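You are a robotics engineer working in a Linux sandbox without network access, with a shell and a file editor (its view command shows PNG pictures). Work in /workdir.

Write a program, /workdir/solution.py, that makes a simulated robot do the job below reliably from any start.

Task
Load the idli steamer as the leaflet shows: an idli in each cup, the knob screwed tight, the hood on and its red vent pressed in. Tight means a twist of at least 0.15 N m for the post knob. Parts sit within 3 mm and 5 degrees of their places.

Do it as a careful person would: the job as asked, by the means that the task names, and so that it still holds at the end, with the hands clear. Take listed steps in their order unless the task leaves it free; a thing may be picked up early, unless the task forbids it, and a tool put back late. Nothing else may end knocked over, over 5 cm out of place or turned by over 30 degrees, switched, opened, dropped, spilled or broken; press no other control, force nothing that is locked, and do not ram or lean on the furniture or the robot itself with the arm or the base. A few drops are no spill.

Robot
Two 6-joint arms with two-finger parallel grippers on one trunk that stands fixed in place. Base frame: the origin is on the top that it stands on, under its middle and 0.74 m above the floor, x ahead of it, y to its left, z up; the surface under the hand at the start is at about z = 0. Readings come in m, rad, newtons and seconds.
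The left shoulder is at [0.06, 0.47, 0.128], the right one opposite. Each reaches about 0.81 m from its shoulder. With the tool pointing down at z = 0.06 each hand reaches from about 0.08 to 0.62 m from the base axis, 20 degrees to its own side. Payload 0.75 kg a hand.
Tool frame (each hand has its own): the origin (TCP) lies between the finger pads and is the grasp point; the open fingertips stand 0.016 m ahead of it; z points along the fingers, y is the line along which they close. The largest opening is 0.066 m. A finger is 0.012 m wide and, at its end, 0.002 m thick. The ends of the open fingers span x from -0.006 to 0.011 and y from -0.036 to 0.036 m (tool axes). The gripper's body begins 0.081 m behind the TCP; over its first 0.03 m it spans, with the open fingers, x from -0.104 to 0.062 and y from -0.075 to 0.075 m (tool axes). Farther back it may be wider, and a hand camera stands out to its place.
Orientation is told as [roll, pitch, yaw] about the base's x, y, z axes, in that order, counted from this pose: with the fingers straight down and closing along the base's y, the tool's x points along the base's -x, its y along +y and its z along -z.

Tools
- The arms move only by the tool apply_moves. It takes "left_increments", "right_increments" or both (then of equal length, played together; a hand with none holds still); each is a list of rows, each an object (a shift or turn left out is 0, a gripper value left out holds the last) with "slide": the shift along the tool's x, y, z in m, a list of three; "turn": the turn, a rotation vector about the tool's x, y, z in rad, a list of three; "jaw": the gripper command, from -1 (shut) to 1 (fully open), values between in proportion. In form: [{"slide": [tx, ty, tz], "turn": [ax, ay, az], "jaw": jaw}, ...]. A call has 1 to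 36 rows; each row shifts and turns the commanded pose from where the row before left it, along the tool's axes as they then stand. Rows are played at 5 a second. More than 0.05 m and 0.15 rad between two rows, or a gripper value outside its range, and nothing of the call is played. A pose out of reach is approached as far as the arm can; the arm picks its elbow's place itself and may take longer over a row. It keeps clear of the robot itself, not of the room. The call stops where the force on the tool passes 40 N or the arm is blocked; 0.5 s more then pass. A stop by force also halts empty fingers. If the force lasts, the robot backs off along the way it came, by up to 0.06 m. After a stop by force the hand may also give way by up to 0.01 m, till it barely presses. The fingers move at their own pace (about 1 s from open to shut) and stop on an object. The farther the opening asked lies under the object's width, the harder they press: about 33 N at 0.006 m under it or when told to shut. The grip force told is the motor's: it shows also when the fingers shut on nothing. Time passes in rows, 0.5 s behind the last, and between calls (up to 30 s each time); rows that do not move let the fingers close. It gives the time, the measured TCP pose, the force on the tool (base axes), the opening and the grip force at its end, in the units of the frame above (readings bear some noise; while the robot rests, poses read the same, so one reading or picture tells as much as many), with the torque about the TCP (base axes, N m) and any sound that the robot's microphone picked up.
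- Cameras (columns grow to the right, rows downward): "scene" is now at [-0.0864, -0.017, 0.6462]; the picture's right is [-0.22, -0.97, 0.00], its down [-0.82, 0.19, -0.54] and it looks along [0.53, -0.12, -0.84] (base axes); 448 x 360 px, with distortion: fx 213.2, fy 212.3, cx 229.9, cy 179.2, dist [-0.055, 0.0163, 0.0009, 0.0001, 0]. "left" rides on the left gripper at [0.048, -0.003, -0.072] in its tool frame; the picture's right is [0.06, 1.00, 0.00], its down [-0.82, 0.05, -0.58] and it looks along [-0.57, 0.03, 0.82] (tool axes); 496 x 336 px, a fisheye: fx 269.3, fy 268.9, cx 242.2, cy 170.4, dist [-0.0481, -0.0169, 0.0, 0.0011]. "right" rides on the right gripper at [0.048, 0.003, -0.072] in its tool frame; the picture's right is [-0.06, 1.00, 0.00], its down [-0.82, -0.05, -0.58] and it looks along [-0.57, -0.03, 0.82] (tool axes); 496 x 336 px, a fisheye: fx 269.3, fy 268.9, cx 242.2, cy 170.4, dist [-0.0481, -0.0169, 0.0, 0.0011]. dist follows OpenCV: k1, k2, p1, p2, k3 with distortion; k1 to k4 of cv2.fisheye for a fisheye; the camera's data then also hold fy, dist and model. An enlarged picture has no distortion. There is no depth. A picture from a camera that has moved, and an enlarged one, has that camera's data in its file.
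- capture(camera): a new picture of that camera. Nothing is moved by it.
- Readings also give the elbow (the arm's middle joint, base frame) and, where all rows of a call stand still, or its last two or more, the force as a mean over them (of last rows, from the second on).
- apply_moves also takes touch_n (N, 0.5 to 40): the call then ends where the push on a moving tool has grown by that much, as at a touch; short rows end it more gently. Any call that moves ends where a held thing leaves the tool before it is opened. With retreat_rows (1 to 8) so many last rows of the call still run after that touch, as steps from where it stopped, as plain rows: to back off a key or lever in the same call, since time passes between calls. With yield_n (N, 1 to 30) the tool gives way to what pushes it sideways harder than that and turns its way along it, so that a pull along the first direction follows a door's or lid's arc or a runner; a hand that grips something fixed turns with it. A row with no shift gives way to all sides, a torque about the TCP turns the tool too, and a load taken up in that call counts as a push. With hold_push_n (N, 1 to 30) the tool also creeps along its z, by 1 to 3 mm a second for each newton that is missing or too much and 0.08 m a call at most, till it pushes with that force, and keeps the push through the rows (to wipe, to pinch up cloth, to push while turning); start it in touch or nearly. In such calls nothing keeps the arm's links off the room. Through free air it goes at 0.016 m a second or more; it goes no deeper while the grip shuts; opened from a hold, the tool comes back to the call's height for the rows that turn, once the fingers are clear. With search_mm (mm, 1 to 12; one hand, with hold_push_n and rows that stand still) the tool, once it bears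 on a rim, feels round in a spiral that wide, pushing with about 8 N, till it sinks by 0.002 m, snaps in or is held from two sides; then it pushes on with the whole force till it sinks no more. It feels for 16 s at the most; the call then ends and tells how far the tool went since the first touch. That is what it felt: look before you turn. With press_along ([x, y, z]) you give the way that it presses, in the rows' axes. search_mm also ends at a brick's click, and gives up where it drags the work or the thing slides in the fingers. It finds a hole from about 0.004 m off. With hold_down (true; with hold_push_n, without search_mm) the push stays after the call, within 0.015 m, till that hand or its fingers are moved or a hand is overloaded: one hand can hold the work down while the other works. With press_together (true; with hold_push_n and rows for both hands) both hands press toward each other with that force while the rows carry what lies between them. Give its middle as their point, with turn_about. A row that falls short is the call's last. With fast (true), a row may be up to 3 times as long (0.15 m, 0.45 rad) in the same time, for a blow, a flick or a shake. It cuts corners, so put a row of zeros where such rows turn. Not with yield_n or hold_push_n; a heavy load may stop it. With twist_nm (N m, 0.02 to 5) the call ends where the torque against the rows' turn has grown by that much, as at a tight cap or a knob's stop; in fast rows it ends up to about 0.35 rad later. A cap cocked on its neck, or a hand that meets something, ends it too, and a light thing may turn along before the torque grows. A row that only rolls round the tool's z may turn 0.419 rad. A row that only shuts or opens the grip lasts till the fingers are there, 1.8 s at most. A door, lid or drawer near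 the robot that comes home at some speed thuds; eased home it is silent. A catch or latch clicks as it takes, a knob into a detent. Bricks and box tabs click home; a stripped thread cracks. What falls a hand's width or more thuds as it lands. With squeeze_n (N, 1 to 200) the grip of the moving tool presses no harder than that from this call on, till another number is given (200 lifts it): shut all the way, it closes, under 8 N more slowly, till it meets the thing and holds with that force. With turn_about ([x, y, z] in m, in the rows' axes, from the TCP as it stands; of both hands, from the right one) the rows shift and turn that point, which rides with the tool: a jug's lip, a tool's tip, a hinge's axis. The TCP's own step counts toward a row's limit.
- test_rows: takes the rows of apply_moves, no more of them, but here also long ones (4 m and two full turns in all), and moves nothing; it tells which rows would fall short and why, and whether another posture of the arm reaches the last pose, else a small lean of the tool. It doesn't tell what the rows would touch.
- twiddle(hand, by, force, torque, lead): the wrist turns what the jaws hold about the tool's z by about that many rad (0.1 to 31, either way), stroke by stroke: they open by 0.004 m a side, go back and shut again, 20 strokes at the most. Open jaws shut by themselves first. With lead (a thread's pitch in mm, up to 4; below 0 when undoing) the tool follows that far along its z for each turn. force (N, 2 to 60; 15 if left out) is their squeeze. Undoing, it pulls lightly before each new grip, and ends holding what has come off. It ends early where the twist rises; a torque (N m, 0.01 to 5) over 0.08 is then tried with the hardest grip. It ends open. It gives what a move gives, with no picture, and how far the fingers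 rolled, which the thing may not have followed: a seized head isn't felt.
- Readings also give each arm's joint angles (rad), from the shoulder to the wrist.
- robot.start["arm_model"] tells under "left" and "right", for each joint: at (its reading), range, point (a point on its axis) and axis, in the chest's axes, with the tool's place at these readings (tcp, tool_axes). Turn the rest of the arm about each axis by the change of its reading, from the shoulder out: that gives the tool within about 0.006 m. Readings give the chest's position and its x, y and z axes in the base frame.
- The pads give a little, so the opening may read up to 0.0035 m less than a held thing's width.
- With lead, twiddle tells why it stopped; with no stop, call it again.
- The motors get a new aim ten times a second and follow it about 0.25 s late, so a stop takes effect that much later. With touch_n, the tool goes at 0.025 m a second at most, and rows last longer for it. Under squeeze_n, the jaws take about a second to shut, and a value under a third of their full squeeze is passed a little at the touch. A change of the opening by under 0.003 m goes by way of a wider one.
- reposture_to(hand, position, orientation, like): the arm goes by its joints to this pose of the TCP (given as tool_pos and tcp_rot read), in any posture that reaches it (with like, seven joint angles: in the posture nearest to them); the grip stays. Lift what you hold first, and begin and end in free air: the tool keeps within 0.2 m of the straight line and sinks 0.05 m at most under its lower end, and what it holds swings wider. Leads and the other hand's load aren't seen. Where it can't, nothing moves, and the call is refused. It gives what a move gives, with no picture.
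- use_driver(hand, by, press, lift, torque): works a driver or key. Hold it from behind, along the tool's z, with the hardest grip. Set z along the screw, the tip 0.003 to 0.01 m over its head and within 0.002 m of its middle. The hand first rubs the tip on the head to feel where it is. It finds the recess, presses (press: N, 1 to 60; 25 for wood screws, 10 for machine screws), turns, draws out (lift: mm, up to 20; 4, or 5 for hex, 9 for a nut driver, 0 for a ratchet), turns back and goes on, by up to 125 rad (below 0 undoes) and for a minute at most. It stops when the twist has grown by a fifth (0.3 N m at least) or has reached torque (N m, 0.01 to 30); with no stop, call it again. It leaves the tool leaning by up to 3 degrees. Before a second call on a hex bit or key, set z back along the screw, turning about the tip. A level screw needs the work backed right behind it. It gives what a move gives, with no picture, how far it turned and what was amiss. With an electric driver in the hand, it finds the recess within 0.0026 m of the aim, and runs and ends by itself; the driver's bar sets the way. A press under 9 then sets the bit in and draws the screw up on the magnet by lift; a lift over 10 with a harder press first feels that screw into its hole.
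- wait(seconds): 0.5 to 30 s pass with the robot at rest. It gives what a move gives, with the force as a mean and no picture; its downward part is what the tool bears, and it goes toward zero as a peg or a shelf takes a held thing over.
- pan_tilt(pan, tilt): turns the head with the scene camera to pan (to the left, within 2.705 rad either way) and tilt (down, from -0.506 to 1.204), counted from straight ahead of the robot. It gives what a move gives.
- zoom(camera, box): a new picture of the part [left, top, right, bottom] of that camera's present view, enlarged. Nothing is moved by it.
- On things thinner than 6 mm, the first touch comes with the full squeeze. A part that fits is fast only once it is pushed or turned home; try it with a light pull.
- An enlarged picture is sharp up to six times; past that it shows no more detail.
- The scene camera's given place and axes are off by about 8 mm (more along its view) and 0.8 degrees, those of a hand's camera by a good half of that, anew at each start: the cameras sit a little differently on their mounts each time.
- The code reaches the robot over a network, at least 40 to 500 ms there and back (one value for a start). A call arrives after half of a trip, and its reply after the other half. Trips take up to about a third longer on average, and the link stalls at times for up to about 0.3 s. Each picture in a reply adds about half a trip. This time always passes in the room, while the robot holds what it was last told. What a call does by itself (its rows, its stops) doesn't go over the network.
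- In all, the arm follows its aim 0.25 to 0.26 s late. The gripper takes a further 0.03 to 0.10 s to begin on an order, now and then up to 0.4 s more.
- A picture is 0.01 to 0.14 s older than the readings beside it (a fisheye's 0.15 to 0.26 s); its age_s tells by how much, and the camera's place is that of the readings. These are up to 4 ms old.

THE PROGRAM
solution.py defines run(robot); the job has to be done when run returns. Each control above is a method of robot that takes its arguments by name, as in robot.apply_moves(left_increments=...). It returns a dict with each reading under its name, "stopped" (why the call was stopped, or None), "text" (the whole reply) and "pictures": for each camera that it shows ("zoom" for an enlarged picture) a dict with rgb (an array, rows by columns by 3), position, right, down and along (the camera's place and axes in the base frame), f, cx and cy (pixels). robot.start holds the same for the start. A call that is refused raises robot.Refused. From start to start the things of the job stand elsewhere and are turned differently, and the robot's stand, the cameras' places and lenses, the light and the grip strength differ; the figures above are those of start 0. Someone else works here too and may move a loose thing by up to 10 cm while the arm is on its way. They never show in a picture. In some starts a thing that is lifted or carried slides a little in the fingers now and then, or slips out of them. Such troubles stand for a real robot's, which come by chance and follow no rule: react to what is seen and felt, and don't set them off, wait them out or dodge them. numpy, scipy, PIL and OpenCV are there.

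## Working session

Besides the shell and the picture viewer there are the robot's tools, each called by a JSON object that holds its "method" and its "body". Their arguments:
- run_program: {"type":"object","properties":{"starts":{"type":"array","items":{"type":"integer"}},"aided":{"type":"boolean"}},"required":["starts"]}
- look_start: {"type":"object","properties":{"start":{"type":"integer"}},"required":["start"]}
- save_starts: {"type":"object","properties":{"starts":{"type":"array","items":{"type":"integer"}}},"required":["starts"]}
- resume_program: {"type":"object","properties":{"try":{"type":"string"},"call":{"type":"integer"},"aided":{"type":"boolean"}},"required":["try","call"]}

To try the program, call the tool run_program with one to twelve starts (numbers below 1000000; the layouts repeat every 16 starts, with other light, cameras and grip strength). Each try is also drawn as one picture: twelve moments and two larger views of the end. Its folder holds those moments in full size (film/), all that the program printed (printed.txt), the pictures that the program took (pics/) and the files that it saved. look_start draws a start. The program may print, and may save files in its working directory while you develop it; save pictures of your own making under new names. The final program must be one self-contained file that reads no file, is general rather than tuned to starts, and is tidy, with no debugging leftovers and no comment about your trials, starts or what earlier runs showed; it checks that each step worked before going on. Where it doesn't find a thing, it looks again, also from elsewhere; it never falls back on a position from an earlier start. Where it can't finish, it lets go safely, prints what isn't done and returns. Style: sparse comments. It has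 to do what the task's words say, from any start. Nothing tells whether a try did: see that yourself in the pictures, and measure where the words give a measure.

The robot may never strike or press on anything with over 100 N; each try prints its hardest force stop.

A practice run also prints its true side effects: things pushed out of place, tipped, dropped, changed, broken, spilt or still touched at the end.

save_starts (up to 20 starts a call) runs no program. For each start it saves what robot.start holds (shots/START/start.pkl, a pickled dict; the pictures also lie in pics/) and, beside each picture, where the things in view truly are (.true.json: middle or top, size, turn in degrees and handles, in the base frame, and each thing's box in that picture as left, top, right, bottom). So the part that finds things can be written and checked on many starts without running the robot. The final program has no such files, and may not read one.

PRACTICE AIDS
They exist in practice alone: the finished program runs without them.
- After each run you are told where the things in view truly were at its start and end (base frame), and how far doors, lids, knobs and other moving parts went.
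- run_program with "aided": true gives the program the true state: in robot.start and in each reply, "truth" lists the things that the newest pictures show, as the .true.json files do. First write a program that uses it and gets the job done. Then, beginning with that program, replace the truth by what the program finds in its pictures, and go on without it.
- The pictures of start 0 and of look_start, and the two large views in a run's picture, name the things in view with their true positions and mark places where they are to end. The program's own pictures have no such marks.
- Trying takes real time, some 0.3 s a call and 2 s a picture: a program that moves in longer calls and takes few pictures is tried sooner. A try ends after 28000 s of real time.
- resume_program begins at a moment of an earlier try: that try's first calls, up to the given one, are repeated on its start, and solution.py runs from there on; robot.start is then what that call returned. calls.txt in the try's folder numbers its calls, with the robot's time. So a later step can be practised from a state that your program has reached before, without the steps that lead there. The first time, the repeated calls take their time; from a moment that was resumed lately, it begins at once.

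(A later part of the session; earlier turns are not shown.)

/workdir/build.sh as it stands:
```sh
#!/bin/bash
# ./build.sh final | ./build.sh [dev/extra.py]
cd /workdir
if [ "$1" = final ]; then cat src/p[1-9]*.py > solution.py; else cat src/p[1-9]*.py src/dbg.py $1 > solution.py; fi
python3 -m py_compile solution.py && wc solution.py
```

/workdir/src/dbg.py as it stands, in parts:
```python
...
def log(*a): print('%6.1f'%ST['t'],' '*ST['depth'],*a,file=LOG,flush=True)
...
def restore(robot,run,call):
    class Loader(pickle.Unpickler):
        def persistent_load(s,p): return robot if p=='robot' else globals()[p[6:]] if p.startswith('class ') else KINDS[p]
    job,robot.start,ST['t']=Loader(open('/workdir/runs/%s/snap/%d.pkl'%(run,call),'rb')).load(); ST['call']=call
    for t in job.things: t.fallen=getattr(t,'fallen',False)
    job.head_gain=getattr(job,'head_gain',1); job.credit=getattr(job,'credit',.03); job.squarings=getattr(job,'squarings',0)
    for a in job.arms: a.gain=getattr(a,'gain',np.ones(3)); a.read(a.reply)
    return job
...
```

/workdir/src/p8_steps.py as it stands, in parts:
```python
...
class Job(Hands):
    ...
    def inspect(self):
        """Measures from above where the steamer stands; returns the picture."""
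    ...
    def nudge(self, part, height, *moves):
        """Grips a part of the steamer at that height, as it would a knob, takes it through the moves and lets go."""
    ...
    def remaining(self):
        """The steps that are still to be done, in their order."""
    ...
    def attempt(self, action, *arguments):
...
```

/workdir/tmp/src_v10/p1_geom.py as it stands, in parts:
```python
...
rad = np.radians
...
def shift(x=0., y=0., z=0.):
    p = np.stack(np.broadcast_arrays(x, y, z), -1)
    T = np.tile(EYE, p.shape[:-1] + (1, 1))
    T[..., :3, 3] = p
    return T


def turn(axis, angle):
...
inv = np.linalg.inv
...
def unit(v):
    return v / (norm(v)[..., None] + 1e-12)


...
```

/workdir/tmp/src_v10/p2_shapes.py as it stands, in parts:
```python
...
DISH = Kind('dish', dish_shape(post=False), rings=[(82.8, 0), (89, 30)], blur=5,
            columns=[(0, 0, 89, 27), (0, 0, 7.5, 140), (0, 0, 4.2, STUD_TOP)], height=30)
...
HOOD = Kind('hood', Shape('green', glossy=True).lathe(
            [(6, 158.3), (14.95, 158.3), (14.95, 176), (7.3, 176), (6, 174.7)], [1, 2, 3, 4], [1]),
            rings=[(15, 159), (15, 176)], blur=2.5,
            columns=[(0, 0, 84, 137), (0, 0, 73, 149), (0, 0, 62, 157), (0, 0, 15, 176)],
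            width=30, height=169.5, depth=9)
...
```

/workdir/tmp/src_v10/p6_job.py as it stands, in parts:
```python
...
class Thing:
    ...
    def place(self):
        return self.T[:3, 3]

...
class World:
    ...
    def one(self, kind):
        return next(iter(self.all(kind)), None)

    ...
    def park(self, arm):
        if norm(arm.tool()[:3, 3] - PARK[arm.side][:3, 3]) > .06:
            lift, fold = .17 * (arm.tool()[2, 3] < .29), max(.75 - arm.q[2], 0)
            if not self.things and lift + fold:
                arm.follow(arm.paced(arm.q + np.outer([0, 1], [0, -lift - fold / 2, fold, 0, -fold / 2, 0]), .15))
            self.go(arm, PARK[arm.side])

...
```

```bash
cd /workdir && grep -E "snapshot" runs/042_start242/dbg.txt | head -20 | tr '\n' ';'; grep -E "^ *(200|224|371|46)\b" runs/042_start242/calls.txt | cut -c1-120; head -3 runs/042_start242/calls.txt | cut -c1-200
cat > dev/x45.py <<'E'

def DEV(robot):
    CASES={570.2:('042_start242',371),335:('042_start242',224),100:('042_start242',46)}
    run,call=CASES[min(CASES,key=lambda t:abs(t-robot.start['time_s']))]; log('CASE',run,call,robot.start['time_s'])
    job=restore(robot,run,int(call))
    arm=job.right
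    if call==371:
        mould=job.tiers[-1]
        job.inspect(); job.nudge(mould,.0375,mould.T@turn('z',rad(6.5))@inv(mould.T))
        job.attempt(job.check_tier); job.park(arm); job.inspect(); return
    hood,dish=job.one(HOOD),job.one(DISH)
    hood.T=shift(*dish.place[:2]+.19*unit(hood.place-dish.place)[:2])
    job.attempt(job.draw_steamer)
    job.inspect()
    job.attempt(job.remaining()[0]); job.park(arm); job.inspect()
E
./build.sh dev/x45.py
```

```text
   0.0  snapshot 0;  84.0  snapshot 46; 177.5  snapshot 99; 211.8  snapshot 123; 244.8  snapshot 145; 272.9  snapshot 165; 276.3  snapshot 167; 323.2  snapshot 200; 355.7  snapshot 224; 384.8  snapshot 244; 408.6  snapshot 262; 411.8  snapshot 264; 482.7  snapshot 312; 510.5  snapshot 332; 537.4  snapshot 349; 570.2  snapshot 371; 577.1  snapshot 373; 600.2  snapshot 391; 684.2  snapshot 427; 695.5  snapshot 437;46 84.3 s zoom
200 323.2 s zoom
224 355.7 s capture
371 570.2 s capture
1 1.6 s apply_moves
2 5.5 s apply_moves
3 7.1 s apply_moves
  2146  13356 110077 solution.py
```

{"method": "resume_program", "body": {"try": "042_start242", "call": 371, "aided": true}}

```text
start 242: the program ran to its end; ended at 620 s after 25 calls; force stops 0; side effects: none; picture: runs/048_start242/film.png
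truly, at the start (base frame, m): steamer dish middle [0.322, -0.121, 0.079], turned -91.0 degrees; idli mould middle [0.229, 0.06, 0.021], turned -90.0 degrees; idli middle [0.185, -0.292, 0.015], turned 106.0 degrees; idli middle [0.467, -0.184, 0.011], turned -126.0 degrees; idli middle [0.301, -0.485, 0.016], turned 91.0 degrees; idli mould middle [0.25, 0.217, 0.021], turned -55.0 degrees; idli middle [0.284, -0.303, 0.015], turned -89.0 degrees; idli middle [0.029, -0.265, 0.011], turned -153.0 degrees; idli middle [0.35, -0.277, 0.015], turned -177.0 degrees; idli mould middle [0.415, 0.227, 0.021], turned -110.0 degrees; idli middle [0.443, -0.446, 0.013], turned -73.0 degrees; idli middle [0.321, -0.383, 0.015], turned 66.0 degrees; idli middle [0.46, -0.361, 0.011], turned -77.0 degrees; steamer hood middle [0.46, 0.05, 0.088], turned -90.0 degrees; post knob middle [0.086, -0.162, 0.011], turned -101.0 degrees; steam vent middle [0.455, -0.098, 0.012], turned -118.0 degrees
truly, at the end (base frame, m): steamer dish middle [0.323, -0.12, 0.079], turned -91.0 degrees; idli mould middle [0.317, -0.121, 0.041], turned -91.0 degrees; idli middle [0.343, -0.159, 0.076], turned 46.0 degrees; idli middle [0.345, -0.086, 0.034], turned 107.0 degrees; idli middle [0.28, -0.12, 0.118], turned 131.0 degrees; idli mould middle [0.317, -0.121, 0.083], turned -91.0 degrees; idli middle [0.279, -0.121, 0.076], turned -89.0 degrees; idli middle [0.345, -0.084, 0.118], turned 3.0 degrees; idli middle [0.344, -0.084, 0.076], turned -111.0 degrees; idli mould middle [0.318, -0.121, 0.125], turned -91.0 degrees; idli middle [0.279, -0.119, 0.034], turned -2.0 degrees; idli middle [0.344, -0.159, 0.118], turned 131.0 degrees; steamer hood middle [0.46, 0.05, 0.088], turned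 -90.0 degrees; post knob middle [0.086, -0.162, 0.011], turned -101.0 degrees; steam vent middle [0.207, -0.05, 0.012], turned -88.0 degrees; peg block middle [0.182, -0.16, 0.008], turned -90.0 degrees
```

```bash
cd /workdir && grep -vE "^\s*[0-9.]+\s+f[0-9]{3}_" runs/048_start242/dbg.txt | cut -c1-200 | head -40
```

```text
   0.0  CASE 042_start242 371 570.2
 570.2  > inspect
 576.9   go right at [ 323.4 -117.7  244.8] yaw 53 tilt -5 off [ 0.1  0.3 -0.4]
 576.9    steamer [ 322.  -120.1    0.5] yaw 28.8 top askew [-0.1] true [([0.323, -0.12, 0.079], -91.0)] [(0.0, 0), (0.0, 0), (0.0, 0)]
 580.2  go right at [ 300.4 -146.9  191. ] yaw 51 tilt 35 off [ 0.  -2.5  2.7]
 592.0  snapshot 381
 592.0  > check_tier
 592.0   > inspect
 594.7    go right at [ 324.  -117.5  244.7] yaw 53 tilt -5 off [-0.9  0.   0.7]
 594.7     steamer [ 321.9 -119.8    0.8] yaw 28.8 top askew [5.8] true [([0.323, -0.12, 0.079], -91.0)] [(0.0, 0), (0.0, 0), (6.0, 0)]
 594.7   > square_mould
 598.0    go right at [ 303.2 -148.8  191.2] yaw 57 tilt 35 off [ 1.6  2.1 -0.4]
 608.8   > inspect
 611.6    go right at [ 323.9 -117.3  244.9] yaw 53 tilt -5 off [ 0.9  0.9 -0. ]
 611.6     steamer [ 322.4 -120.4    1.3] yaw 28.8 top askew [0.2] true [([0.323, -0.12, 0.079], -91.0)] [(0.0, 0), (0.0, 0), (0.0, 0)]
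 616.0  go right at [ 300. -470.  300.] yaw -0 tilt -0 off [-1.2  1.6 -2.1]
 616.0  > inspect
 619.7   go right at [ 324.3 -117.8  245.4] yaw 53 tilt -5 off [-1.2  0.5  1. ]
 619.7    steamer [ 322.5 -119.7    0.5] yaw 28.8 top askew [0.3] true [([0.323, -0.12, 0.079], -91.0)] [(0.0, 0), (0.0, 0), (0.0, 0)]
 619.7  TRUTH [([0.323, -0.12, 0.079], -91.0), ([0.317, -0.121, 0.041], -91.0), ([0.317, -0.121, 0.083], -91.0), ([0.318, -0.121, 0.125], -91.0), ([0.343, -0.159, 0.076], 46.0), ([0.345, -0.086, 0.034
 619.7  end; real 124 s
```

{"method": "resume_program", "body": {"try": "042_start242", "call": 224, "aided": true}}

```text
start 242: the program ran to its end; ended at 422 s after 43 calls; force stops 0; side effects: none; picture: runs/049_start242/film.png
truly, at the start (base frame, m): steamer dish middle [0.322, -0.121, 0.079], turned -91.0 degrees; idli mould middle [0.229, 0.06, 0.021], turned -90.0 degrees; idli middle [0.185, -0.292, 0.015], turned 106.0 degrees; idli middle [0.467, -0.184, 0.011], turned -126.0 degrees; idli middle [0.301, -0.485, 0.016], turned 91.0 degrees; idli mould middle [0.25, 0.217, 0.021], turned -55.0 degrees; idli middle [0.284, -0.303, 0.015], turned -89.0 degrees; idli middle [0.029, -0.265, 0.011], turned -153.0 degrees; idli middle [0.35, -0.277, 0.015], turned -177.0 degrees; idli mould middle [0.415, 0.227, 0.021], turned -110.0 degrees; idli middle [0.443, -0.446, 0.013], turned -73.0 degrees; idli middle [0.321, -0.383, 0.015], turned 66.0 degrees; idli middle [0.46, -0.361, 0.011], turned -77.0 degrees; steamer hood middle [0.46, 0.05, 0.088], turned -90.0 degrees; post knob middle [0.086, -0.162, 0.011], turned -101.0 degrees; steam vent middle [0.455, -0.098, 0.012], turned -118.0 degrees
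truly, at the end (base frame, m): steamer dish middle [0.31, -0.145, 0.079], turned -92.0 degrees; idli mould middle [0.305, -0.145, 0.041], turned -92.0 degrees; idli middle [0.185, -0.292, 0.015], turned 106.0 degrees; idli middle [0.301, -0.485, 0.016], turned 91.0 degrees; idli mould middle [0.305, -0.145, 0.083], turned -92.0 degrees; idli middle [0.284, -0.303, 0.015], turned -89.0 degrees; idli middle [0.329, -0.183, 0.076], turned 100.0 degrees; idli middle [0.332, -0.109, 0.076], turned -112.0 degrees; idli mould middle [0.415, 0.227, 0.021], turned -110.0 degrees; idli middle [0.266, -0.143, 0.034], turned -3.0 degrees; idli middle [0.321, -0.383, 0.015], turned 66.0 degrees; idli middle [0.331, -0.184, 0.034], turned -32.0 degrees; steamer hood middle [0.46, 0.05, 0.088], turned -90.0 degrees; post knob middle [0.086, -0.162, 0.011], turned -101.0 degrees; steam vent middle [0.207, -0.05, 0.012], turned -88.0 degrees; peg block middle [0.182, -0.16, 0.008], turned -90.0 degrees
```

```bash
cd /workdir && ./build.sh && cp -r src tmp/src_v11
```

```text
  2131  13332 109364 solution.py
```

{"method": "run_program", "body": {"starts": [248,249,250,251,252,253,254,255]}}

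```text
start 248: the program ran to its end; ended at 1133 s after 580 calls; force stops 0; side effects: none; picture: runs/050_start248/film.png
truly, at the start (base frame, m): steamer dish middle [0.375, -0.16, 0.079], turned -90.0 degrees; idli mould middle [0.279, 0.01, 0.021], turned -90.0 degrees; idli middle [0.262, -0.337, 0.015], turned -90.0 degrees; idli middle [0.24, -0.471, 0.015], turned -99.0 degrees; idli middle [0.516, -0.367, 0.011], turned 180.0 degrees; idli mould middle [0.232, 0.167, 0.021], turned -35.0 degrees; idli middle [0.336, -0.511, 0.015], turned 167.0 degrees; idli middle [0.51, -0.514, 0.011], turned 81.0 degrees; idli middle [0.421, -0.338, 0.015], turned -178.0 degrees; idli mould middle [0.465, 0.223, 0.021], turned -91.0 degrees; idli middle [0.514, -0.171, 0.011], turned -82.0 degrees; idli middle [0.155, -0.238, 0.011], turned 98.0 degrees; idli middle [0.516, -0.267, 0.011], turned 28.0 degrees; steamer hood middle [0.51, 0.0, 0.088], turned -90.0 degrees; post knob middle [0.225, -0.126, 0.011], turned 1.0 degrees; steam vent middle [0.158, -0.378, 0.012], turned -115.0 degrees
truly, at the end (base frame, m): steamer dish middle [0.371, -0.16, 0.079], turned -91.0 degrees; idli mould middle [0.365, -0.16, 0.041], turned -92.0 degrees; idli middle [0.391, -0.198, 0.034], turned -135.0 degrees; idli middle [0.395, -0.122, 0.118], turned 151.0 degrees; idli middle [0.392, -0.199, 0.076], turned -138.0 degrees; idli mould middle [0.365, -0.16, 0.083], turned -92.0 degrees; idli middle [0.327, -0.158, 0.034], turned 138.0 degrees; idli middle [0.328, -0.159, 0.076], turned -158.0 degrees; idli mould middle [0.374, -0.155, 0.125], turned 148.0 degrees; idli middle [0.391, -0.198, 0.118], turned -45.0 degrees; idli middle [0.329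, -0.158, 0.118], turned 49.0 degrees; steamer hood middle [0.371, -0.16, 0.11], turned -90.0 degrees; post knob middle [0.371, -0.16, 0.157], turned -5.0 degrees; steam vent middle [0.371, -0.16, 0.2], turned 37.0 degrees; steel platter middle [0.34, -0.415, 0.006], turned -90.0 degrees; filter lid middle [0.305, 0.345, 0.014], turned -90.0 degrees

start 249: the program ran to its end; ended at 998 s after 566 calls; force stops 0; side effects: none; picture: runs/050_start249/film.png
truly, at the start (base frame, m): steamer dish middle [0.325, -0.11, 0.079], turned -90.0 degrees; idli mould middle [0.229, 0.06, 0.021], turned -90.0 degrees; idli middle [0.393, -0.265, 0.016], turned -46.0 degrees; idli middle [0.29, -0.25, 0.015], turned -24.0 degrees; idli middle [0.199, -0.436, 0.015], turned 62.0 degrees; idli mould middle [0.25, 0.217, 0.021], turned -55.0 degrees; idli middle [0.092, -0.306, 0.011], turned 13.0 degrees; idli middle [0.289, -0.348, 0.015], turned -91.0 degrees; idli middle [0.107, -0.152, 0.011], turned 106.0 degrees; idli mould middle [0.415, 0.227, 0.021], turned -110.0 degrees; idli middle [0.317, -0.417, 0.015], turned -85.0 degrees; idli middle [0.367, -0.349, 0.015], turned -91.0 degrees; idli middle [0.472, -0.43, 0.011], turned 48.0 degrees; steamer hood middle [0.46, 0.05, 0.088], turned -90.0 degrees; post knob middle [0.076, 0.025, 0.011], turned -163.0 degrees; steam vent middle [0.465, -0.225, 0.012], turned -29.0 degrees
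truly, at the end (base frame, m): steamer dish middle [0.318, -0.119, 0.079], turned -91.0 degrees; idli mould middle [0.312, -0.119, 0.041], turned -91.0 degrees; idli middle [0.274, -0.118, 0.034], turned -53.0 degrees; idli middle [0.338, -0.156, 0.034], turned -78.0 degrees; idli middle [0.341, -0.08, 0.118], turned -57.0 degrees; idli mould middle [0.319, -0.123, 0.083], turned 29.0 degrees; idli middle [0.275, -0.117, 0.118], turned 56.0 degrees; idli middle [0.339, -0.082, 0.076], turned -30.0 degrees; idli middle [0.273, -0.118, 0.076], turned 62.0 degrees; idli mould middle [0.321, -0.113, 0.125], turned 148.0 degrees; idli middle [0.339, -0.156, 0.118], turned -4.0 degrees; idli middle [0.337, -0.155, 0.076], turned -26.0 degrees; idli middle [0.34, -0.08, 0.034], turned -122.0 degrees; steamer hood middle [0.317, -0.119, 0.11], turned -81.0 degrees; post knob middle [0.318, -0.119, 0.157], turned -129.0 degrees; steam vent middle [0.317, -0.119, 0.2], turned -10.0 degrees

start 250: the program ran to its end; ended at 1211 s after 658 calls; force stops 0; side effects: none; picture: runs/050_start250/film.png
truly, at the start (base frame, m): steamer dish middle [0.375, -0.16, 0.079], turned -90.0 degrees; idli mould middle [0.193, -0.029, 0.021], turned -85.0 degrees; idli middle [0.246, -0.363, 0.015], turned -89.0 degrees; idli middle [0.248, -0.441, 0.015], turned -89.0 degrees; idli middle [0.24, -0.529, 0.015], turned -4.0 degrees; idli mould middle [0.254, 0.178, 0.021], turned -78.0 degrees; idli middle [0.515, -0.293, 0.011], turned -67.0 degrees; idli middle [0.326, -0.44, 0.015], turned -89.0 degrees; idli middle [0.508, -0.389, 0.011], turned 111.0 degrees; idli mould middle [0.439, 0.167, 0.021], turned -95.0 degrees; idli middle [0.155, -0.179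, 0.011], turned -164.0 degrees; idli middle [0.335, -0.523, 0.015], turned -148.0 degrees; idli middle [0.511, -0.514, 0.011], turned -47.0 degrees; steamer hood middle [0.51, 0.0, 0.088], turned -90.0 degrees; post knob middle [0.52, -0.157, 0.011], turned -175.0 degrees; steam vent middle [0.019, -0.296, 0.012], turned 154.0 degrees
truly, at the end (base frame, m): steamer dish middle [0.371, -0.165, 0.079], turned -91.0 degrees; idli mould middle [0.365, -0.164, 0.041], turned -94.0 degrees; idli middle [0.329, -0.163, 0.118], turned -131.0 degrees; idli middle [0.39, -0.205, 0.034], turned -109.0 degrees; idli middle [0.394, -0.128, 0.118], turned -101.0 degrees; idli mould middle [0.366, -0.165, 0.083], turned -92.0 degrees; idli middle [0.327, -0.161, 0.034], turned -87.0 degrees; idli middle [0.392, -0.202, 0.118], turned -109.0 degrees; idli middle [0.328, -0.163, 0.076], turned 180.0 degrees; idli mould middle [0.366, -0.164, 0.125], turned -92.0 degrees; idli middle [0.395, -0.129, 0.076], turned -147.0 degrees; idli middle [0.391, -0.203, 0.076], turned -143.0 degrees; steamer hood middle [0.37, -0.165, 0.11], turned -93.0 degrees; post knob middle [0.371, -0.165, 0.157], turned -99.0 degrees; steam vent middle [0.37, -0.165, 0.2], turned -133.0 degrees; steel platter middle [0.326, -0.44, 0.006], turned -89.0 degrees
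fill cup: the right arm was stopped: stopped in row 5 (right hand): the held thing left the tool; the commanded pose is now the measured one
put aside: the idli is not in the fingers
fill cup: the right arm was stopped: stopped in row 5 (right hand): the held thing left the tool; the commanded pose is now the measured one
put aside: the idli is not in the fingers
stack mould: the mould is not where it was

start 251: the program ran to its end; ended at 1095 s after 557 calls; force stops 0; side effects: none; picture: runs/050_start251/film.png
truly, at the start (base frame, m): steamer dish middle [0.325, -0.11, 0.079], turned -90.0 degrees; idli mould middle [0.229, 0.06, 0.021], turned -90.0 degrees; idli middle [0.186, -0.26, 0.016], turned 13.0 degrees; idli middle [0.084, -0.07, 0.011], turned -174.0 degrees; idli middle [0.005, -0.291, 0.011], turned -5.0 degrees; idli mould middle [0.25, 0.217, 0.021], turned -55.0 degrees; idli middle [0.456, -0.487, 0.011], turned 38.0 degrees; idli middle [0.208, -0.341, 0.015], turned 95.0 degrees; idli middle [0.101, -0.324, 0.011], turned -4.0 degrees; idli mould middle [0.423, 0.237, 0.021], turned -82.0 degrees; idli middle [0.286, -0.363, 0.015], turned 116.0 degrees; idli middle [0.469, -0.261, 0.011], turned -154.0 degrees; idli middle [0.271, -0.45, 0.015], turned -3.0 degrees; steamer hood middle [0.46, 0.05, 0.088], turned -90.0 degrees; post knob middle [0.164, -0.048, 0.011], turned 5.0 degrees; steam vent middle [0.093, -0.233, 0.012], turned 23.0 degrees
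truly, at the end (base frame, m): steamer dish middle [0.313, -0.118, 0.079], turned -87.0 degrees; idli mould middle [0.308, -0.119, 0.041], turned -87.0 degrees; idli middle [0.337, -0.155, 0.034], turned -51.0 degrees; idli middle [0.336, -0.154, 0.076], turned 169.0 degrees; idli middle [0.333, -0.079, 0.118], turned 141.0 degrees; idli mould middle [0.308, -0.119, 0.083], turned -88.0 degrees; idli middle [0.27, -0.12, 0.034], turned 125.0 degrees; idli middle [0.271, -0.119, 0.118], turned 53.0 degrees; idli middle [0.27, -0.121, 0.076], turned 51.0 degrees; idli mould middle [0.308, -0.118, 0.125], turned -88.0 degrees; idli middle [0.334, -0.081, 0.076], turned 99.0 degrees; idli middle [0.333, -0.081, 0.034], turned 18.0 degrees; idli middle [0.336, -0.154, 0.118], turned -17.0 degrees; steamer hood middle [0.313, -0.118, 0.11], turned -90.0 degrees; post knob middle [0.313, -0.118, 0.157], turned -25.0 degrees; steam vent middle [0.313, -0.118, 0.2], turned 115.0 degrees

start 252: the program ran to its end; ended at 1114 s after 601 calls; force stops 0; side effects: none; picture: runs/050_start252/film.png
truly, at the start (base frame, m): steamer dish middle [0.311, -0.123, 0.079], turned -90.0 degrees; idli mould middle [0.209, 0.056, 0.021], turned -92.0 degrees; idli middle [0.033, -0.13, 0.011], turned -167.0 degrees; idli middle [0.206, -0.379, 0.015], turned -92.0 degrees; idli middle [0.243, -0.458, 0.015], turned -92.0 degrees; idli mould middle [0.25, 0.217, 0.021], turned -55.0 degrees; idli middle [0.149, -0.078, 0.011], turned 120.0 degrees; idli middle [0.215, -0.282, 0.015], turned 107.0 degrees; idli middle [0.437, -0.45, 0.013], turned 128.0 degrees; idli mould middle [0.415, 0.227, 0.021], turned -110.0 degrees; idli middle [0.305, -0.278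, 0.016], turned -75.0 degrees; idli middle [0.454, -0.2, 0.011], turned 153.0 degrees; idli middle [0.333, -0.455, 0.015], turned -55.0 degrees; steamer hood middle [0.46, 0.05, 0.088], turned -90.0 degrees; post knob middle [0.084, -0.23, 0.011], turned 159.0 degrees; steam vent middle [0.083, -0.314, 0.012], turned 2.0 degrees
truly, at the end (base frame, m): steamer dish middle [0.308, -0.126, 0.079], turned -91.0 degrees; idli mould middle [0.302, -0.126, 0.041], turned -91.0 degrees; idli middle [0.329, -0.088, 0.034], turned -67.0 degrees; idli middle [0.266, -0.125, 0.118], turned -135.0 degrees; idli middle [0.331, -0.089, 0.118], turned 157.0 degrees; idli mould middle [0.302, -0.127, 0.083], turned -91.0 degrees; idli middle [0.33, -0.164, 0.034], turned 106.0 degrees; idli middle [0.329, -0.164, 0.076], turned -162.0 degrees; idli mould middle [0.311, -0.121, 0.125], turned 149.0 degrees; idli middle [0.265, -0.125, 0.076], turned -79.0 degrees; idli middle [0.265, -0.126, 0.034], turned -130.0 degrees; idli middle [0.329, -0.163, 0.118], turned 32.0 degrees; steamer hood middle [0.308, -0.127, 0.11], turned -86.0 degrees; post knob middle [0.308, -0.126, 0.157], turned 114.0 degrees; steam vent middle [0.308, -0.127, 0.2], turned 103.0 degrees; filter lid middle [0.255, 0.395, 0.014], turned -90.0 degrees
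fill cup: the idli is not where it was

start 253: the program ran to its end; ended at 1130 s after 618 calls; force stops 0; side effects: none; picture: runs/050_start253/film.png
truly, at the start (base frame, m): steamer dish middle [0.375, -0.16, 0.079], turned -90.0 degrees; idli mould middle [0.279, 0.01, 0.021], turned -90.0 degrees; idli middle [0.176, -0.308, 0.013], turned -175.0 degrees; idli middle [0.308, -0.326, 0.016], turned 54.0 degrees; idli middle [0.512, -0.536, 0.011], turned -76.0 degrees; idli mould middle [0.3, 0.167, 0.021], turned -55.0 degrees; idli middle [0.515, -0.339, 0.011], turned 50.0 degrees; idli middle [0.266, -0.445, 0.015], turned -8.0 degrees; idli middle [0.338, -0.508, 0.015], turned -88.0 degrees; idli mould middle [0.469, 0.195, 0.021], turned -101.0 degrees; idli middle [0.508, -0.188, 0.011], turned 85.0 degrees; idli middle [0.504, -0.43, 0.011], turned 133.0 degrees; idli middle [0.389, -0.431, 0.015], turned -17.0 degrees; steamer hood middle [0.51, 0.0, 0.088], turned -90.0 degrees; post knob middle [0.149, -0.137, 0.011], turned 160.0 degrees; steam vent middle [0.16, 0.051, 0.012], turned -144.0 degrees
truly, at the end (base frame, m): steamer dish middle [0.368, -0.169, 0.079], turned -93.0 degrees; idli mould middle [0.362, -0.168, 0.041], turned -93.0 degrees; idli middle [0.389, -0.132, 0.118], turned -119.0 degrees; idli middle [0.385, -0.206, 0.034], turned 8.0 degrees; idli middle [0.387, -0.207, 0.076], turned -18.0 degrees; idli mould middle [0.362, -0.169, 0.083], turned -93.0 degrees; idli middle [0.386, -0.207, 0.118], turned 57.0 degrees; idli middle [0.323, -0.164, 0.118], turned -34.0 degrees; idli middle [0.391, -0.133, 0.076], turned 3.0 degrees; idli mould middle [0.37, -0.164, 0.125], turned 147.0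 degrees; idli middle [0.325, -0.165, 0.076], turned 97.0 degrees; idli middle [0.323, -0.165, 0.034], turned 164.0 degrees; idli middle [0.392, -0.133, 0.034], turned -124.0 degrees; steamer hood middle [0.367, -0.169, 0.11], turned -92.0 degrees; post knob middle [0.368, -0.169, 0.157], turned 111.0 degrees; steam vent middle [0.367, -0.169, 0.2], turned 177.0 degrees
fill cup: the idli is not where it was
fill cup: the right arm was stopped: stopped in row 8 (right hand): the held thing left the tool; the commanded pose is now the measured one
put aside: the idli is not in the fingers

start 254: the program ran to its end; ended at 1059 s after 616 calls; force stops 0; side effects: none; picture: runs/050_start254/film.png
truly, at the start (base frame, m): steamer dish middle [0.325, -0.11, 0.079], turned -90.0 degrees; idli mould middle [0.229, 0.06, 0.021], turned -90.0 degrees; idli middle [0.202, -0.468, 0.015], turned -6.0 degrees; idli middle [0.121, -0.354, 0.011], turned 63.0 degrees; idli middle [0.088, -0.194, 0.011], turned -157.0 degrees; idli mould middle [0.25, 0.217, 0.021], turned -55.0 degrees; idli middle [0.226, -0.262, 0.015], turned 121.0 degrees; idli middle [0.452, -0.478, 0.011], turned -171.0 degrees; idli middle [0.464, -0.159, 0.011], turned 87.0 degrees; idli mould middle [0.427, 0.227, 0.021], turned -97.0 degrees; idli middle [0.342, -0.348, 0.015], turned -27.0 degrees; idli middle [0.31, -0.466, 0.015], turned 85.0 degrees; idli middle [0.47, -0.301, 0.011], turned 73.0 degrees; steamer hood middle [0.46, 0.05, 0.088], turned -90.0 degrees; post knob middle [0.086, -0.078, 0.011], turned 77.0 degrees; steam vent middle [0.191, -0.078, 0.012], turned -13.0 degrees
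truly, at the end (base frame, m): steamer dish middle [0.324, -0.113, 0.079], turned -90.0 degrees; idli mould middle [0.318, -0.113, 0.041], turned -91.0 degrees; idli middle [0.347, -0.074, 0.118], turned -110.0 degrees; idli middle [0.28, -0.11, 0.118], turned 135.0 degrees; idli middle [0.281, -0.113, 0.076], turned 148.0 degrees; idli mould middle [0.318, -0.113, 0.083], turned -91.0 degrees; idli middle [0.346, -0.076, 0.076], turned 158.0 degrees; idli middle [0.28, -0.112, 0.034], turned -117.0 degrees; idli middle [0.345, -0.075, 0.034], turned -121.0 degrees; idli mould middle [0.327, -0.108, 0.125], turned 149.0 degrees; idli middle [0.345, -0.151, 0.076], turned 30.0 degrees; idli middle [0.344, -0.15, 0.118], turned 172.0 degrees; idli middle [0.344, -0.151, 0.034], turned 105.0 degrees; steamer hood middle [0.323, -0.113, 0.11], turned -89.0 degrees; post knob middle [0.324, -0.113, 0.157], turned 27.0 degrees; steam vent middle [0.323, -0.113, 0.2], turned -7.0 degrees

start 255: the program ran to its end; ended at 954 s after 579 calls; force stops 0; side effects: none; picture: runs/050_start255/film.png
truly, at the start (base frame, m): steamer dish middle [0.325, -0.11, 0.079], turned -90.0 degrees; idli mould middle [0.229, 0.06, 0.021], turned -90.0 degrees; idli middle [0.271, -0.271, 0.015], turned -88.0 degrees; idli middle [0.225, -0.395, 0.015], turned -3.0 degrees; idli middle [0.319, -0.37, 0.015], turned 165.0 degrees; idli mould middle [0.25, 0.217, 0.021], turned -55.0 degrees; idli middle [0.07, -0.177, 0.011], turned 87.0 degrees; idli middle [0.463, -0.253, 0.011], turned -135.0 degrees; idli middle [0.454, -0.356, 0.011], turned 129.0 degrees; idli mould middle [0.415, 0.227, 0.021], turned -110.0 degrees; idli middle [0.287, -0.469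, 0.016], turned 10.0 degrees; idli middle [0.083, -0.3, 0.011], turned -136.0 degrees; idli middle [0.368, -0.443, 0.015], turned -90.0 degrees; steamer hood middle [0.46, 0.05, 0.088], turned -90.0 degrees; post knob middle [0.122, -0.014, 0.011], turned -124.0 degrees; steam vent middle [0.141, -0.11, 0.012], turned -149.0 degrees
truly, at the end (base frame, m): steamer dish middle [0.322, -0.12, 0.079], turned -94.0 degrees; idli mould middle [0.316, -0.12, 0.041], turned -94.0 degrees; idli middle [0.278, -0.118, 0.034], turned -13.0 degrees; idli middle [0.346, -0.084, 0.118], turned -132.0 degrees; idli middle [0.279, -0.118, 0.076], turned 167.0 degrees; idli mould middle [0.316, -0.12, 0.083], turned -94.0 degrees; idli middle [0.346, -0.086, 0.076], turned 80.0 degrees; idli middle [0.345, -0.085, 0.034], turned 28.0 degrees; idli middle [0.34, -0.158, 0.034], turned 162.0 degrees; idli mould middle [0.326, -0.115, 0.125], turned 146.0 degrees; idli middle [0.341, -0.159, 0.118], turned 109.0 degrees; idli middle [0.278, -0.118, 0.118], turned -95.0 degrees; idli middle [0.34, -0.158, 0.076], turned -13.0 degrees; steamer hood middle [0.321, -0.121, 0.11], turned -84.0 degrees; post knob middle [0.322, -0.12, 0.157], turned 152.0 degrees; steam vent middle [0.321, -0.121, 0.2], turned -176.0 degrees
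```

```bash
cd /workdir && cmp <(cat src/p[1-9]*.py src/dbg.py) solution.py && echo "solution = debug build" ; for s in 248 249 250 251 252 253 254 255; do f=runs/050_start$s/dbg.txt; echo "== $s: troubles $(grep -c '!!' $f); last Mz: $(grep -E ' roll q6' $f | tail -3 | sed -E 's/.*Mz ([-0-9.]+).*/\1/' | tr '\n' ' '); snap: $(grep -c -i 'snap[^s]' $f); askew: $(grep 'top askew' $f | sed -E 's/.*top askew (\[[^]]*\]).*/\1/' | tr '\n' ' ')"; grep '!!' $f | cut -c1-170; done
```

```text
solution = debug build
== 248: troubles 0; last Mz: 0.31 0.32 0.35 ; snap: 0; askew: [] [] [1.0] [1.0] [0.4] [0.5] [0.4] [-1.3] 
== 249: troubles 0; last Mz: 0.27 0.32 0.35 ; snap: 0; askew: [] [] [0.2] [0.3] [0.2] [0.2] [0.4] [-1.2] 
== 250: troubles 5; last Mz: 0.33 0.31 0.37 ; snap: 0; askew: [] [] [-3.3] [-3.2] [-3.0] [-3.0] [-0.3] [-0.3] [-0.3] [-0.3] [-2.1] 
 233.6    !! TROUBLE the right arm was stopped: stopped in row 5 (right hand): the held thing left the tool; the commanded pose is now the measured one
 234.8    !! TROUBLE the idli is not in the fingers
 283.7    !! TROUBLE the right arm was stopped: stopped in row 5 (right hand): the held thing left the tool; the commanded pose is now the measured one
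 285.0    !! TROUBLE the idli is not in the fingers
 593.0    !! TROUBLE the mould is not where it was
== 251: troubles 0; last Mz: 0.28 0.29 0.33 ; snap: 0; askew: [] [] [-0.3] [-0.5] [-1.3] [-1.3] [-1.2] [2.1] 
== 252: troubles 1; last Mz: 0.28 0.32 0.37 ; snap: 0; askew: [] [] [-0.1] [-2.0] [-2.1] [-0.9] [-0.9] [-0.3] [-1.2] 
 169.9    !! TROUBLE the idli is not where it was
== 253: troubles 3; last Mz: 0.28 0.33 0.33 ; snap: 0; askew: [] [] [0.0] [1.0] [1.1] [1.1] [1.0] [1.0] [0.9] [-2.4] 
 171.7    !! TROUBLE the idli is not where it was
 292.1    !! TROUBLE the right arm was stopped: stopped in row 8 (right hand): the held thing left the tool; the commanded pose is now the measured one
 293.2    !! TROUBLE the idli is not in the fingers
== 254: troubles 0; last Mz: 0.30 0.32 0.36 ; snap: 0; askew: [] [] [-0.3] [-0.2] [-0.9] [-1.0] [-0.1] [-1.2] 
== 255: troubles 0; last Mz: 0.31 0.31 0.31 ; snap: 0; askew: [] [] [-0.2] [0.1] [0.7] [0.9] [0.9] [-6.2] 
```

View /workdir/runs/050_start248/film.png

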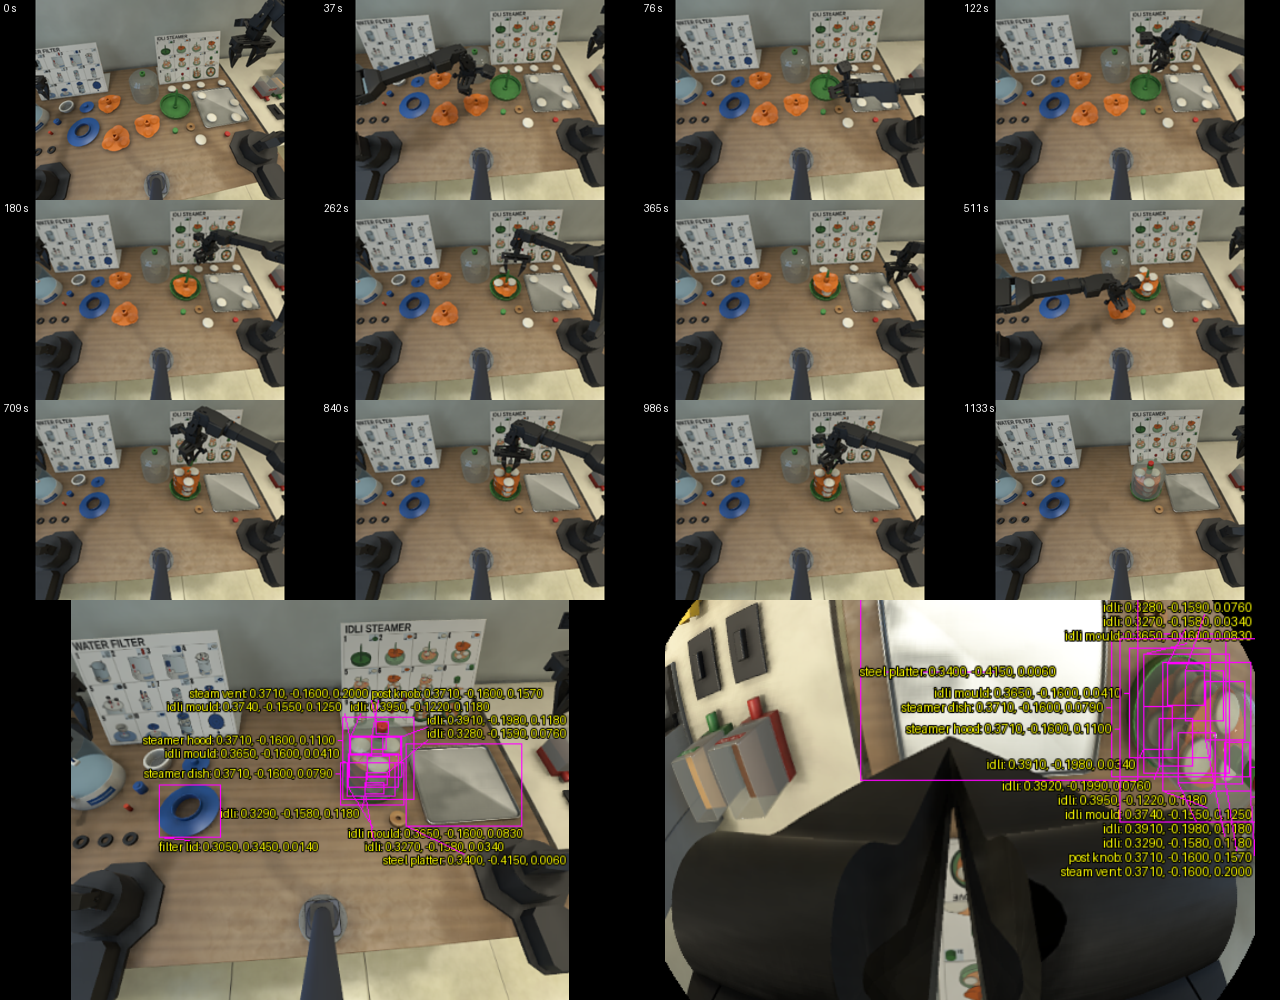

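```bash
cd /workdir && awk '$1>120 && $1<345' runs/050_start250/dbg.txt | grep -E "orange|>|!!|lower|aim|steamer" | grep -v "look_at_load white" | cut -c1-175 | head -80
```

```text
 121.9     steamer [ 376.8 -158.5    0.1] yaw 30.0 top askew [] true [] []
 121.9   > take right mould[200. -28.   0.]  
 126.7    f005_sight orange share 0.96/0.94 n 190 at [200.5 -28.    0.5] moved [ 1.7 -3.7  0.5] lean 0.0 turned 0.1
 136.3     f006_look_at_load orange share 0.71/0.71 n 114 at [200.  -29.1  20.7] moved [ 0.   0.5 -0.2] lean 0.6 turned -0.2
 136.3     f007_look_at_load orange share 0.71/0.71 n 114 at [200.  -29.2  20.7] moved [ 0.   0.4 -0.2] lean 0.6 turned -0.3
 136.3     f008_look_at_load orange share 0.71/0.71 n 112 at [200.  -29.3  20.6] moved [ 0.9 -3.   4.7] lean 0.5 turned -0.4
 136.3     f009_look_at_load orange share 0.71/0.71 n 114 at [200.  -29.2  20.7] moved [-0.8  3.8 -5.1] lean 0.6 turned -0.3
 136.3     f010_look_at_load orange share 0.45/0.45 n 110 at [200.6 -30.9  19.9] moved [-0.5  3.5  2.4] lean 3.1 turned 0.6
 136.3     f011_look_at_load orange share 0.71/0.71 n 114 at [200.  -29.2  20.7] moved [ 1.1 -4.4 -3.6] lean 0.6 turned -0.2
 136.3     f012_look_at_load orange share 0.50/0.37 n 147 at [200.4 -31.   15.4] moved [ 2.  -8.   4.4] lean 13.5 turned 0.6
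 136.3     f013_look_at_load orange share 0.71/0.71 n 114 at [200.  -29.2  20.7] moved [-1.   5.  -0.6] lean 0.6 turned -0.2
 136.3     f014_look_at_load orange share 0.47/0.47 n 110 at [200.5 -30.7  19.8] moved [ 1.6 -5.7 -1.3] lean 3.0 turned 0.6
 136.3     f015_look_at_load orange share 0.71/0.71 n 114 at [200.  -29.2  20.7] moved [-2.1  9.4 -1.8] lean 0.7 turned -0.2
 136.3     f016_look_at_load orange share 0.50/0.50 n 111 at [200.2 -30.7  19.8] moved [  2.3 -10.1  -2.3] lean 3.1 turned 0.2
 136.3     f017_look_at_load orange share 0.33/0.18 n 120 at [201.8 -39.   21.5] moved [-1.3  3.8 -2.7] lean 21.5 turned 0.1
 136.3     f018_look_at_load orange share 0.50/0.49 n 111 at [200.2 -30.8  19.8] moved [  3.3 -14.4  -3.9] lean 3.2 turned 0.2
 136.3     f019_look_at_load orange share 0.21/0.13 n 121 at [202.9 -44.4  22.2] moved [-1.1  2.2 -4.4] lean 34.3 turned -0.1
 136.3     f020_look_at_load orange share 0.16/0.08 n 110 at [195.3 -10.8  27.7] moved [-0.6  1.5  1.8] lean 33.0 turned -0.1
 136.3     f021_look_at_load orange share 0.00/0.00 n 4 at [205.1 -51.2  30.7] moved [0. 0. 0.] lean 46.3 turned 0.0
 136.3     f022_look_at_load orange share 0.22/0.13 n 126 at [197.6 -18.3  22.3] moved [  2.7 -10.7  -7.6] lean 35.9 turned -0.5
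 143.0    f023_look_at_load orange share 0.73/0.73 n 113 at [ 375.2 -154.   180.2] moved [ 0.  -0.1 -0. ] lean 1.3 turned -0.0
 143.0    f024_look_at_load orange share 0.73/0.73 n 112 at [ 375.2 -154.1  180.2] moved [ 0.  -0.1 -0. ] lean 1.3 turned -0.0
 143.0    f025_look_at_load orange share 0.73/0.73 n 112 at [ 375.2 -154.   180.2] moved [ 0.4 -3.6  4.8] lean 1.3 turned -0.0
 143.0    f026_look_at_load orange share 0.73/0.73 n 112 at [ 375.2 -154.1  180.2] moved [-0.4  3.4 -4.9] lean 1.3 turned -0.0
 143.0    f027_look_at_load orange share 0.61/0.61 n 110 at [ 375.7 -155.3  179.9] moved [-0.3  3.5  3.2] lean 3.1 turned -0.5
 143.0    f028_look_at_load orange share 0.73/0.73 n 112 at [ 375.2 -154.   180.2] moved [ 0.8 -4.9 -3.5] lean 1.3 turned -0.0
 143.0    f029_look_at_load orange share 0.42/0.35 n 146 at [ 375.6 -155.5  174.8] moved [ 1.2 -8.5  4.3] lean 12.3 turned 0.2
 143.0    f030_look_at_load orange share 0.73/0.73 n 112 at [ 375.2 -154.1  180.2] moved [-0.7  4.6 -0.3] lean 1.3 turned -0.0
 143.0    f031_look_at_load orange share 0.61/0.61 n 110 at [ 375.7 -155.1  180. ] moved [ 1.2 -5.8 -0.7] lean 2.7 turned -0.5
 143.0    f032_look_at_load orange share 0.73/0.73 n 112 at [ 375.2 -154.1  180.2] moved [-1.3  9.1 -1.3] lean 1.3 turned 0.0
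 143.0    f033_look_at_load orange share 0.56/0.56 n 112 at [ 375.8 -155.3  179.8] moved [  2.  -10.5  -2. ] lean 3.6 turned -0.5
 143.0    f034_look_at_load orange share 0.33/0.25 n 129 at [ 376.2 -161.9  180.3] moved [-1.   5.6 -2.8] lean 21.5 turned 0.4
 143.0    f035_look_at_load orange share 0.49/0.47 n 111 at [ 375.9 -155.3  179.3] moved [  2.7 -14.7  -4.3] lean 5.3 turned -0.1
 143.0    f036_look_at_load orange share 0.20/0.15 n 134 at [ 376.4 -167.8  181. ] moved [-1.4  3.8 -4.4] lean 31.0 turned 0.4
 143.0    f037_look_at_load orange share 0.21/0.10 n 111 at [ 372.2 -135.4  187.5] moved [-0.3  1.2  1.5] lean 34.4 turned 0.1
 143.0    f038_look_at_load orange share 0.00/0.00 n 4 at [ 378.4 -176.4  189.3] moved [ 0.  0. -0.] lean 45.0 turned -0.0
 143.0    f039_look_at_load orange share 0.19/0.08 n 114 at [ 371.5 -131.1  194.8] moved [-0.3  0.8  4.6] lean 47.4 turned 0.0
 143.0   > thread right [ 376.8 -158.5   19.9]   
 150.4      f040_look_at_load orange share 0.73/0.73 n 112 at [ 377.  -158.   159.6] moved [-0.  0.  0.] lean 0.3 turned -0.0
 150.4      f041_look_at_load orange share 0.73/0.73 n 112 at [ 377.  -158.   159.6] moved [-0.  0.  0.] lean 0.3 turned -0.0
 150.4      f042_look_at_load orange share 0.73/0.73 n 112 at [ 377.  -157.9  159.6] moved [ 0.4 -3.4  4.9] lean 0.3 turned -0.0
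 150.4      f043_look_at_load orange share 0.73/0.73 n 112 at [ 377.  -158.   159.6] moved [-0.5  3.4 -4.9] lean 0.3 turned -0.0
 150.4      f044_look_at_load orange share 0.49/0.49 n 113 at [ 377.8 -159.7  159.2] moved [0.1 3.1 3. ] lean 3.5 turned -0.3
 150.4      f045_look_at_load orange share 0.73/0.73 n 112 at [ 377.  -157.9  159.6] moved [ 0.7 -4.8 -3.4] lean 0.3 turned -0.0
 150.4      f046_look_at_load orange share 0.48/0.39 n 147 at [ 377.1 -159.4  154.2] moved [ 1.  -8.3  4.4] lean 13.4 turned 0.2
 150.4      f047_look_at_load orange share 0.73/0.73 n 112 at [ 377.  -157.9  159.6] moved [-0.6  4.7 -0.3] lean 0.3 turned 0.0
 150.4      f048_look_at_load orange share 0.49/0.49 n 113 at [ 377.8 -159.7  159.2] moved [ 1.4 -6.4 -0.8] lean 3.4 turned -0.4
 150.4      f049_look_at_load orange share 0.73/0.73 n 112 at [ 377.  -158.   159.6] moved [-1.3  9.2 -1.4] lean 0.3 turned 0.0
 150.4      f050_look_at_load orange share 0.56/0.55 n 109 at [ 377.8 -159.9  159.1] moved [  2.1 -11.1  -2. ] lean 4.2 turned -0.5
 150.4      f051_look_at_load orange share 0.32/0.24 n 126 at [ 378. -166.  160.] moved [-0.8  5.5 -2.6] lean 21.7 turned 0.2
 150.4      f052_look_at_load orange share 0.57/0.57 n 110 at [ 377.8 -159.8  159. ] moved [  2.7 -15.3  -3.8] lean 4.4 turned -0.5
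 150.4      f053_look_at_load orange share 0.27/0.17 n 123 at [ 378.1 -172.   160.7] moved [-1.3  3.5 -4.3] lean 33.3 turned -0.2
 150.4      f054_look_at_load orange share 0.17/0.09 n 109 at [ 374.6 -140.5  166.4] moved [ 0.  -0.   1.3] lean 32.7 turned -0.6
 150.4      f055_look_at_load orange share 0.00/0.00 n 4 at [ 380.  -180.3  169. ] moved [-0. -0. -0.] lean 45.6 turned -0.0
 150.4      f056_look_at_load orange share 0.26/0.17 n 124 at [ 375.5 -145.   161.5] moved [ 1.6 -9.3 -7.7] lean 38.3 turned -0.5
 150.4    aim off [0.2 0.5 0.4] [ 0.2  0.1 -0.2] F [1.6 0.8 1. ] w 27.5
 154.4    lower to 144.7 off [-1.1 -0.1  0. ] [ 0.1  0.  -0. ] F [0.6 0.9 2.1] w 27.5
 159.1   lower to 17.9 off [ 0.3 -0.3  2.8] [ 0.2  0.1 -0.4] F [-0.4 -0.8  3.6] w 27.5
 163.1   f057_sight orange share 0.98/0.98 n 165 at [ 376.9 -158.6   20.7] moved [ 0.1 -0.1  0.8] lean 0.1 turned -0.6
 163.1  > fill_cup
 163.1   > draw_steamer
 163.1   > take right idli[ 513. -515.    0.]  
 194.7   f061_sight orange share 0.95/0.95 n 73 at [ 376.9 -158.6   21.7] moved [0. 0. 1.] lean 0.3 turned -0.1
 205.9   aim off [-0.3 -0.3 -0.5] [ 0.  -0.1 -0.1] F [-6.  -4.1  1.2] w 51.6
 209.8   f065_sight orange share 0.98/0.98 n 136 at [ 376.7 -158.9   20.9] moved [-0.2 -0.3 -0.8] lean 1.4 turned -2.6
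 209.8  > fill_cup
 209.8   > draw_steamer
 209.8   > take right idli[ 517. -293.    0.]  
 233.6    !! TROUBLE the right arm was stopped: stopped in row 5 (right hand): the held thing left the tool; the commanded pose is now the measured one
 233.6  > recover
 234.8   > put_aside right
 234.8    !! TROUBLE the idli is not in the fingers
 236.5   > survey
 240.5   > search_mould
 240.5    > inspect
 248.5     f069_sight orange share 0.89/0.89 n 246 at [ 376.3 -158.5   21.6] moved [-0.4  0.4  0.6] lean 1.0 turned 0.0
 248.5      steamer [ 376.8 -158.1    0.4] yaw 30.0 top askew [-3.3] true [] []
 248.5  > fill_cup
 248.5   > draw_steamer
 248.5   > stand_up idli[ 514. -289.    0.]
```

```bash
cd /workdir && ls runs/050_start250 && ls dev | tr '\n' ' ' && cat runs/050_start250/printed.txt | head; sed -n 1,40p src/p2_shapes.py | grep -nE "CUPS|COLLAR|HUB"; grep -vE "^\s*[0-9.]+\s+f[0-9]{3}_" runs/046_start242/dbg.txt | cut -c1-200 | head -20
```

```text
calls.txt
dbg.txt
film
film.png
fits
pics
printed.txt
rec.pkl
snap
solution.py
a1.py a2.py a3.py a4.py a5.py a6.py a7.py a8.py a9.py b1.py b2.py b3.py b4.py b5.py c1.py c2.py cam.py d1.py d2.py d3.py dry.py dry2.py e1.py e2.py e3.py e4.py e40.py e41.py e42.py e60.py e61.py e62.py e63.py ed1.py f1.py f2.py f3.py f4.py f5.py f6.py fake.py fin.py g1.py g2.py g3.py g4.py g5.py h1.py i1.py i2.py i3.py i4.py i5.py j1.py j10.py j11.py j12.py j13.py j14.py j15.py j16.py j17.py j18.py j19.py j2.py j20.py j21.py j22.py j23.py j3.py j30.py j31.py j32.py j33.py j4.py j5.py j6.py j7.py j8.py j9.py k1.py k10.py k11.py k12.py k13.py k14.py k2.py k20.py k21.py k22.py k23.py k24.py k3.py k30.py k31.py k4.py k5.py k6.py k7.py k8.py k9.py kin.py kn lay.py lg lib.py lib2.py moves.py outs.py replay.py shp.py slid.py sub.py tr.py wrap.py x1.py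 x2.py x3.py x30.py x31.py x32.py x33.py x34.py x35.py x4.py x40.py x41.py x42.py x43.py x44.py x45.py x5.py x6.py fill cup: the right arm was stopped: stopped in row 5 (right hand): the held thing left the tool; the commanded pose is now the measured one
put aside: the idli is not in the fingers
fill cup: the right arm was stopped: stopped in row 5 (right hand): the held thing left the tool; the commanded pose is now the measured one
put aside: the idli is not in the fingers
stack mould: the mould is not where it was
   0.0  CASE 042_start242 262 408.6
 408.6  > inspect
 411.7   go right at [ 323.5 -118.8  203.3] yaw 53 tilt -5 off [ 0.4 -2.8  0.4]
 411.7    steamer [ 321.9 -119.8    0.5] yaw 28.8 top askew [0.2] true [([0.323, -0.12, 0.079], -91.0)] [(0.0, 0), (0.0, 0)]
 415.1  go right at [ 294.3 -140.2  148.9] yaw 37 tilt 35 off [0.1 3.3 0.8]
 426.3  snapshot 272
 426.3  > check_tier
 426.3   > inspect
 429.3    go right at [ 324.  -117.1  202.6] yaw 53 tilt -5 off [0.2 0.7 2.2]
 429.3     steamer [ 321.6 -121.5    0.7] yaw 28.8 top askew [-5.7] true [([0.322, -0.121, 0.079], -92.0)] [(0.0, 0), (-5.0, 0)]
 429.3   > square_mould
 429.3    > find_post
 430.8     go right at [ 326.1 -115.5  189.5] yaw 53 tilt 5 off [ 0.4  0.8 -3.7]
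 435.3     go right at [ 315.1 -123.   189.6] yaw 13 tilt 20 off [-1.2  0.1  0.2]
 440.0     go right at [ 306.8 -141.2  184.1] yaw 53 tilt 40 off [ 0.1 -0.4  1.9]
 444.9     go right at [ 322.  -128.2  189.6] yaw 93 tilt 20 off [0.4 0.1 0.8]
 450.2     go right at [ 304.5 -132.6  186.1] yaw 33 tilt 35 off [-1.5 -0.8 -1.7]
 455.4     go right at [ 315.7 -141.   186.1] yaw 73 tilt 35 off [-0.3 -1.5  1.1]
 460.6    go right at [ 292.  -139.   149.2] yaw 31 tilt 35 off [ 0.4  0.  -0.1]
 471.4   > inspect
```

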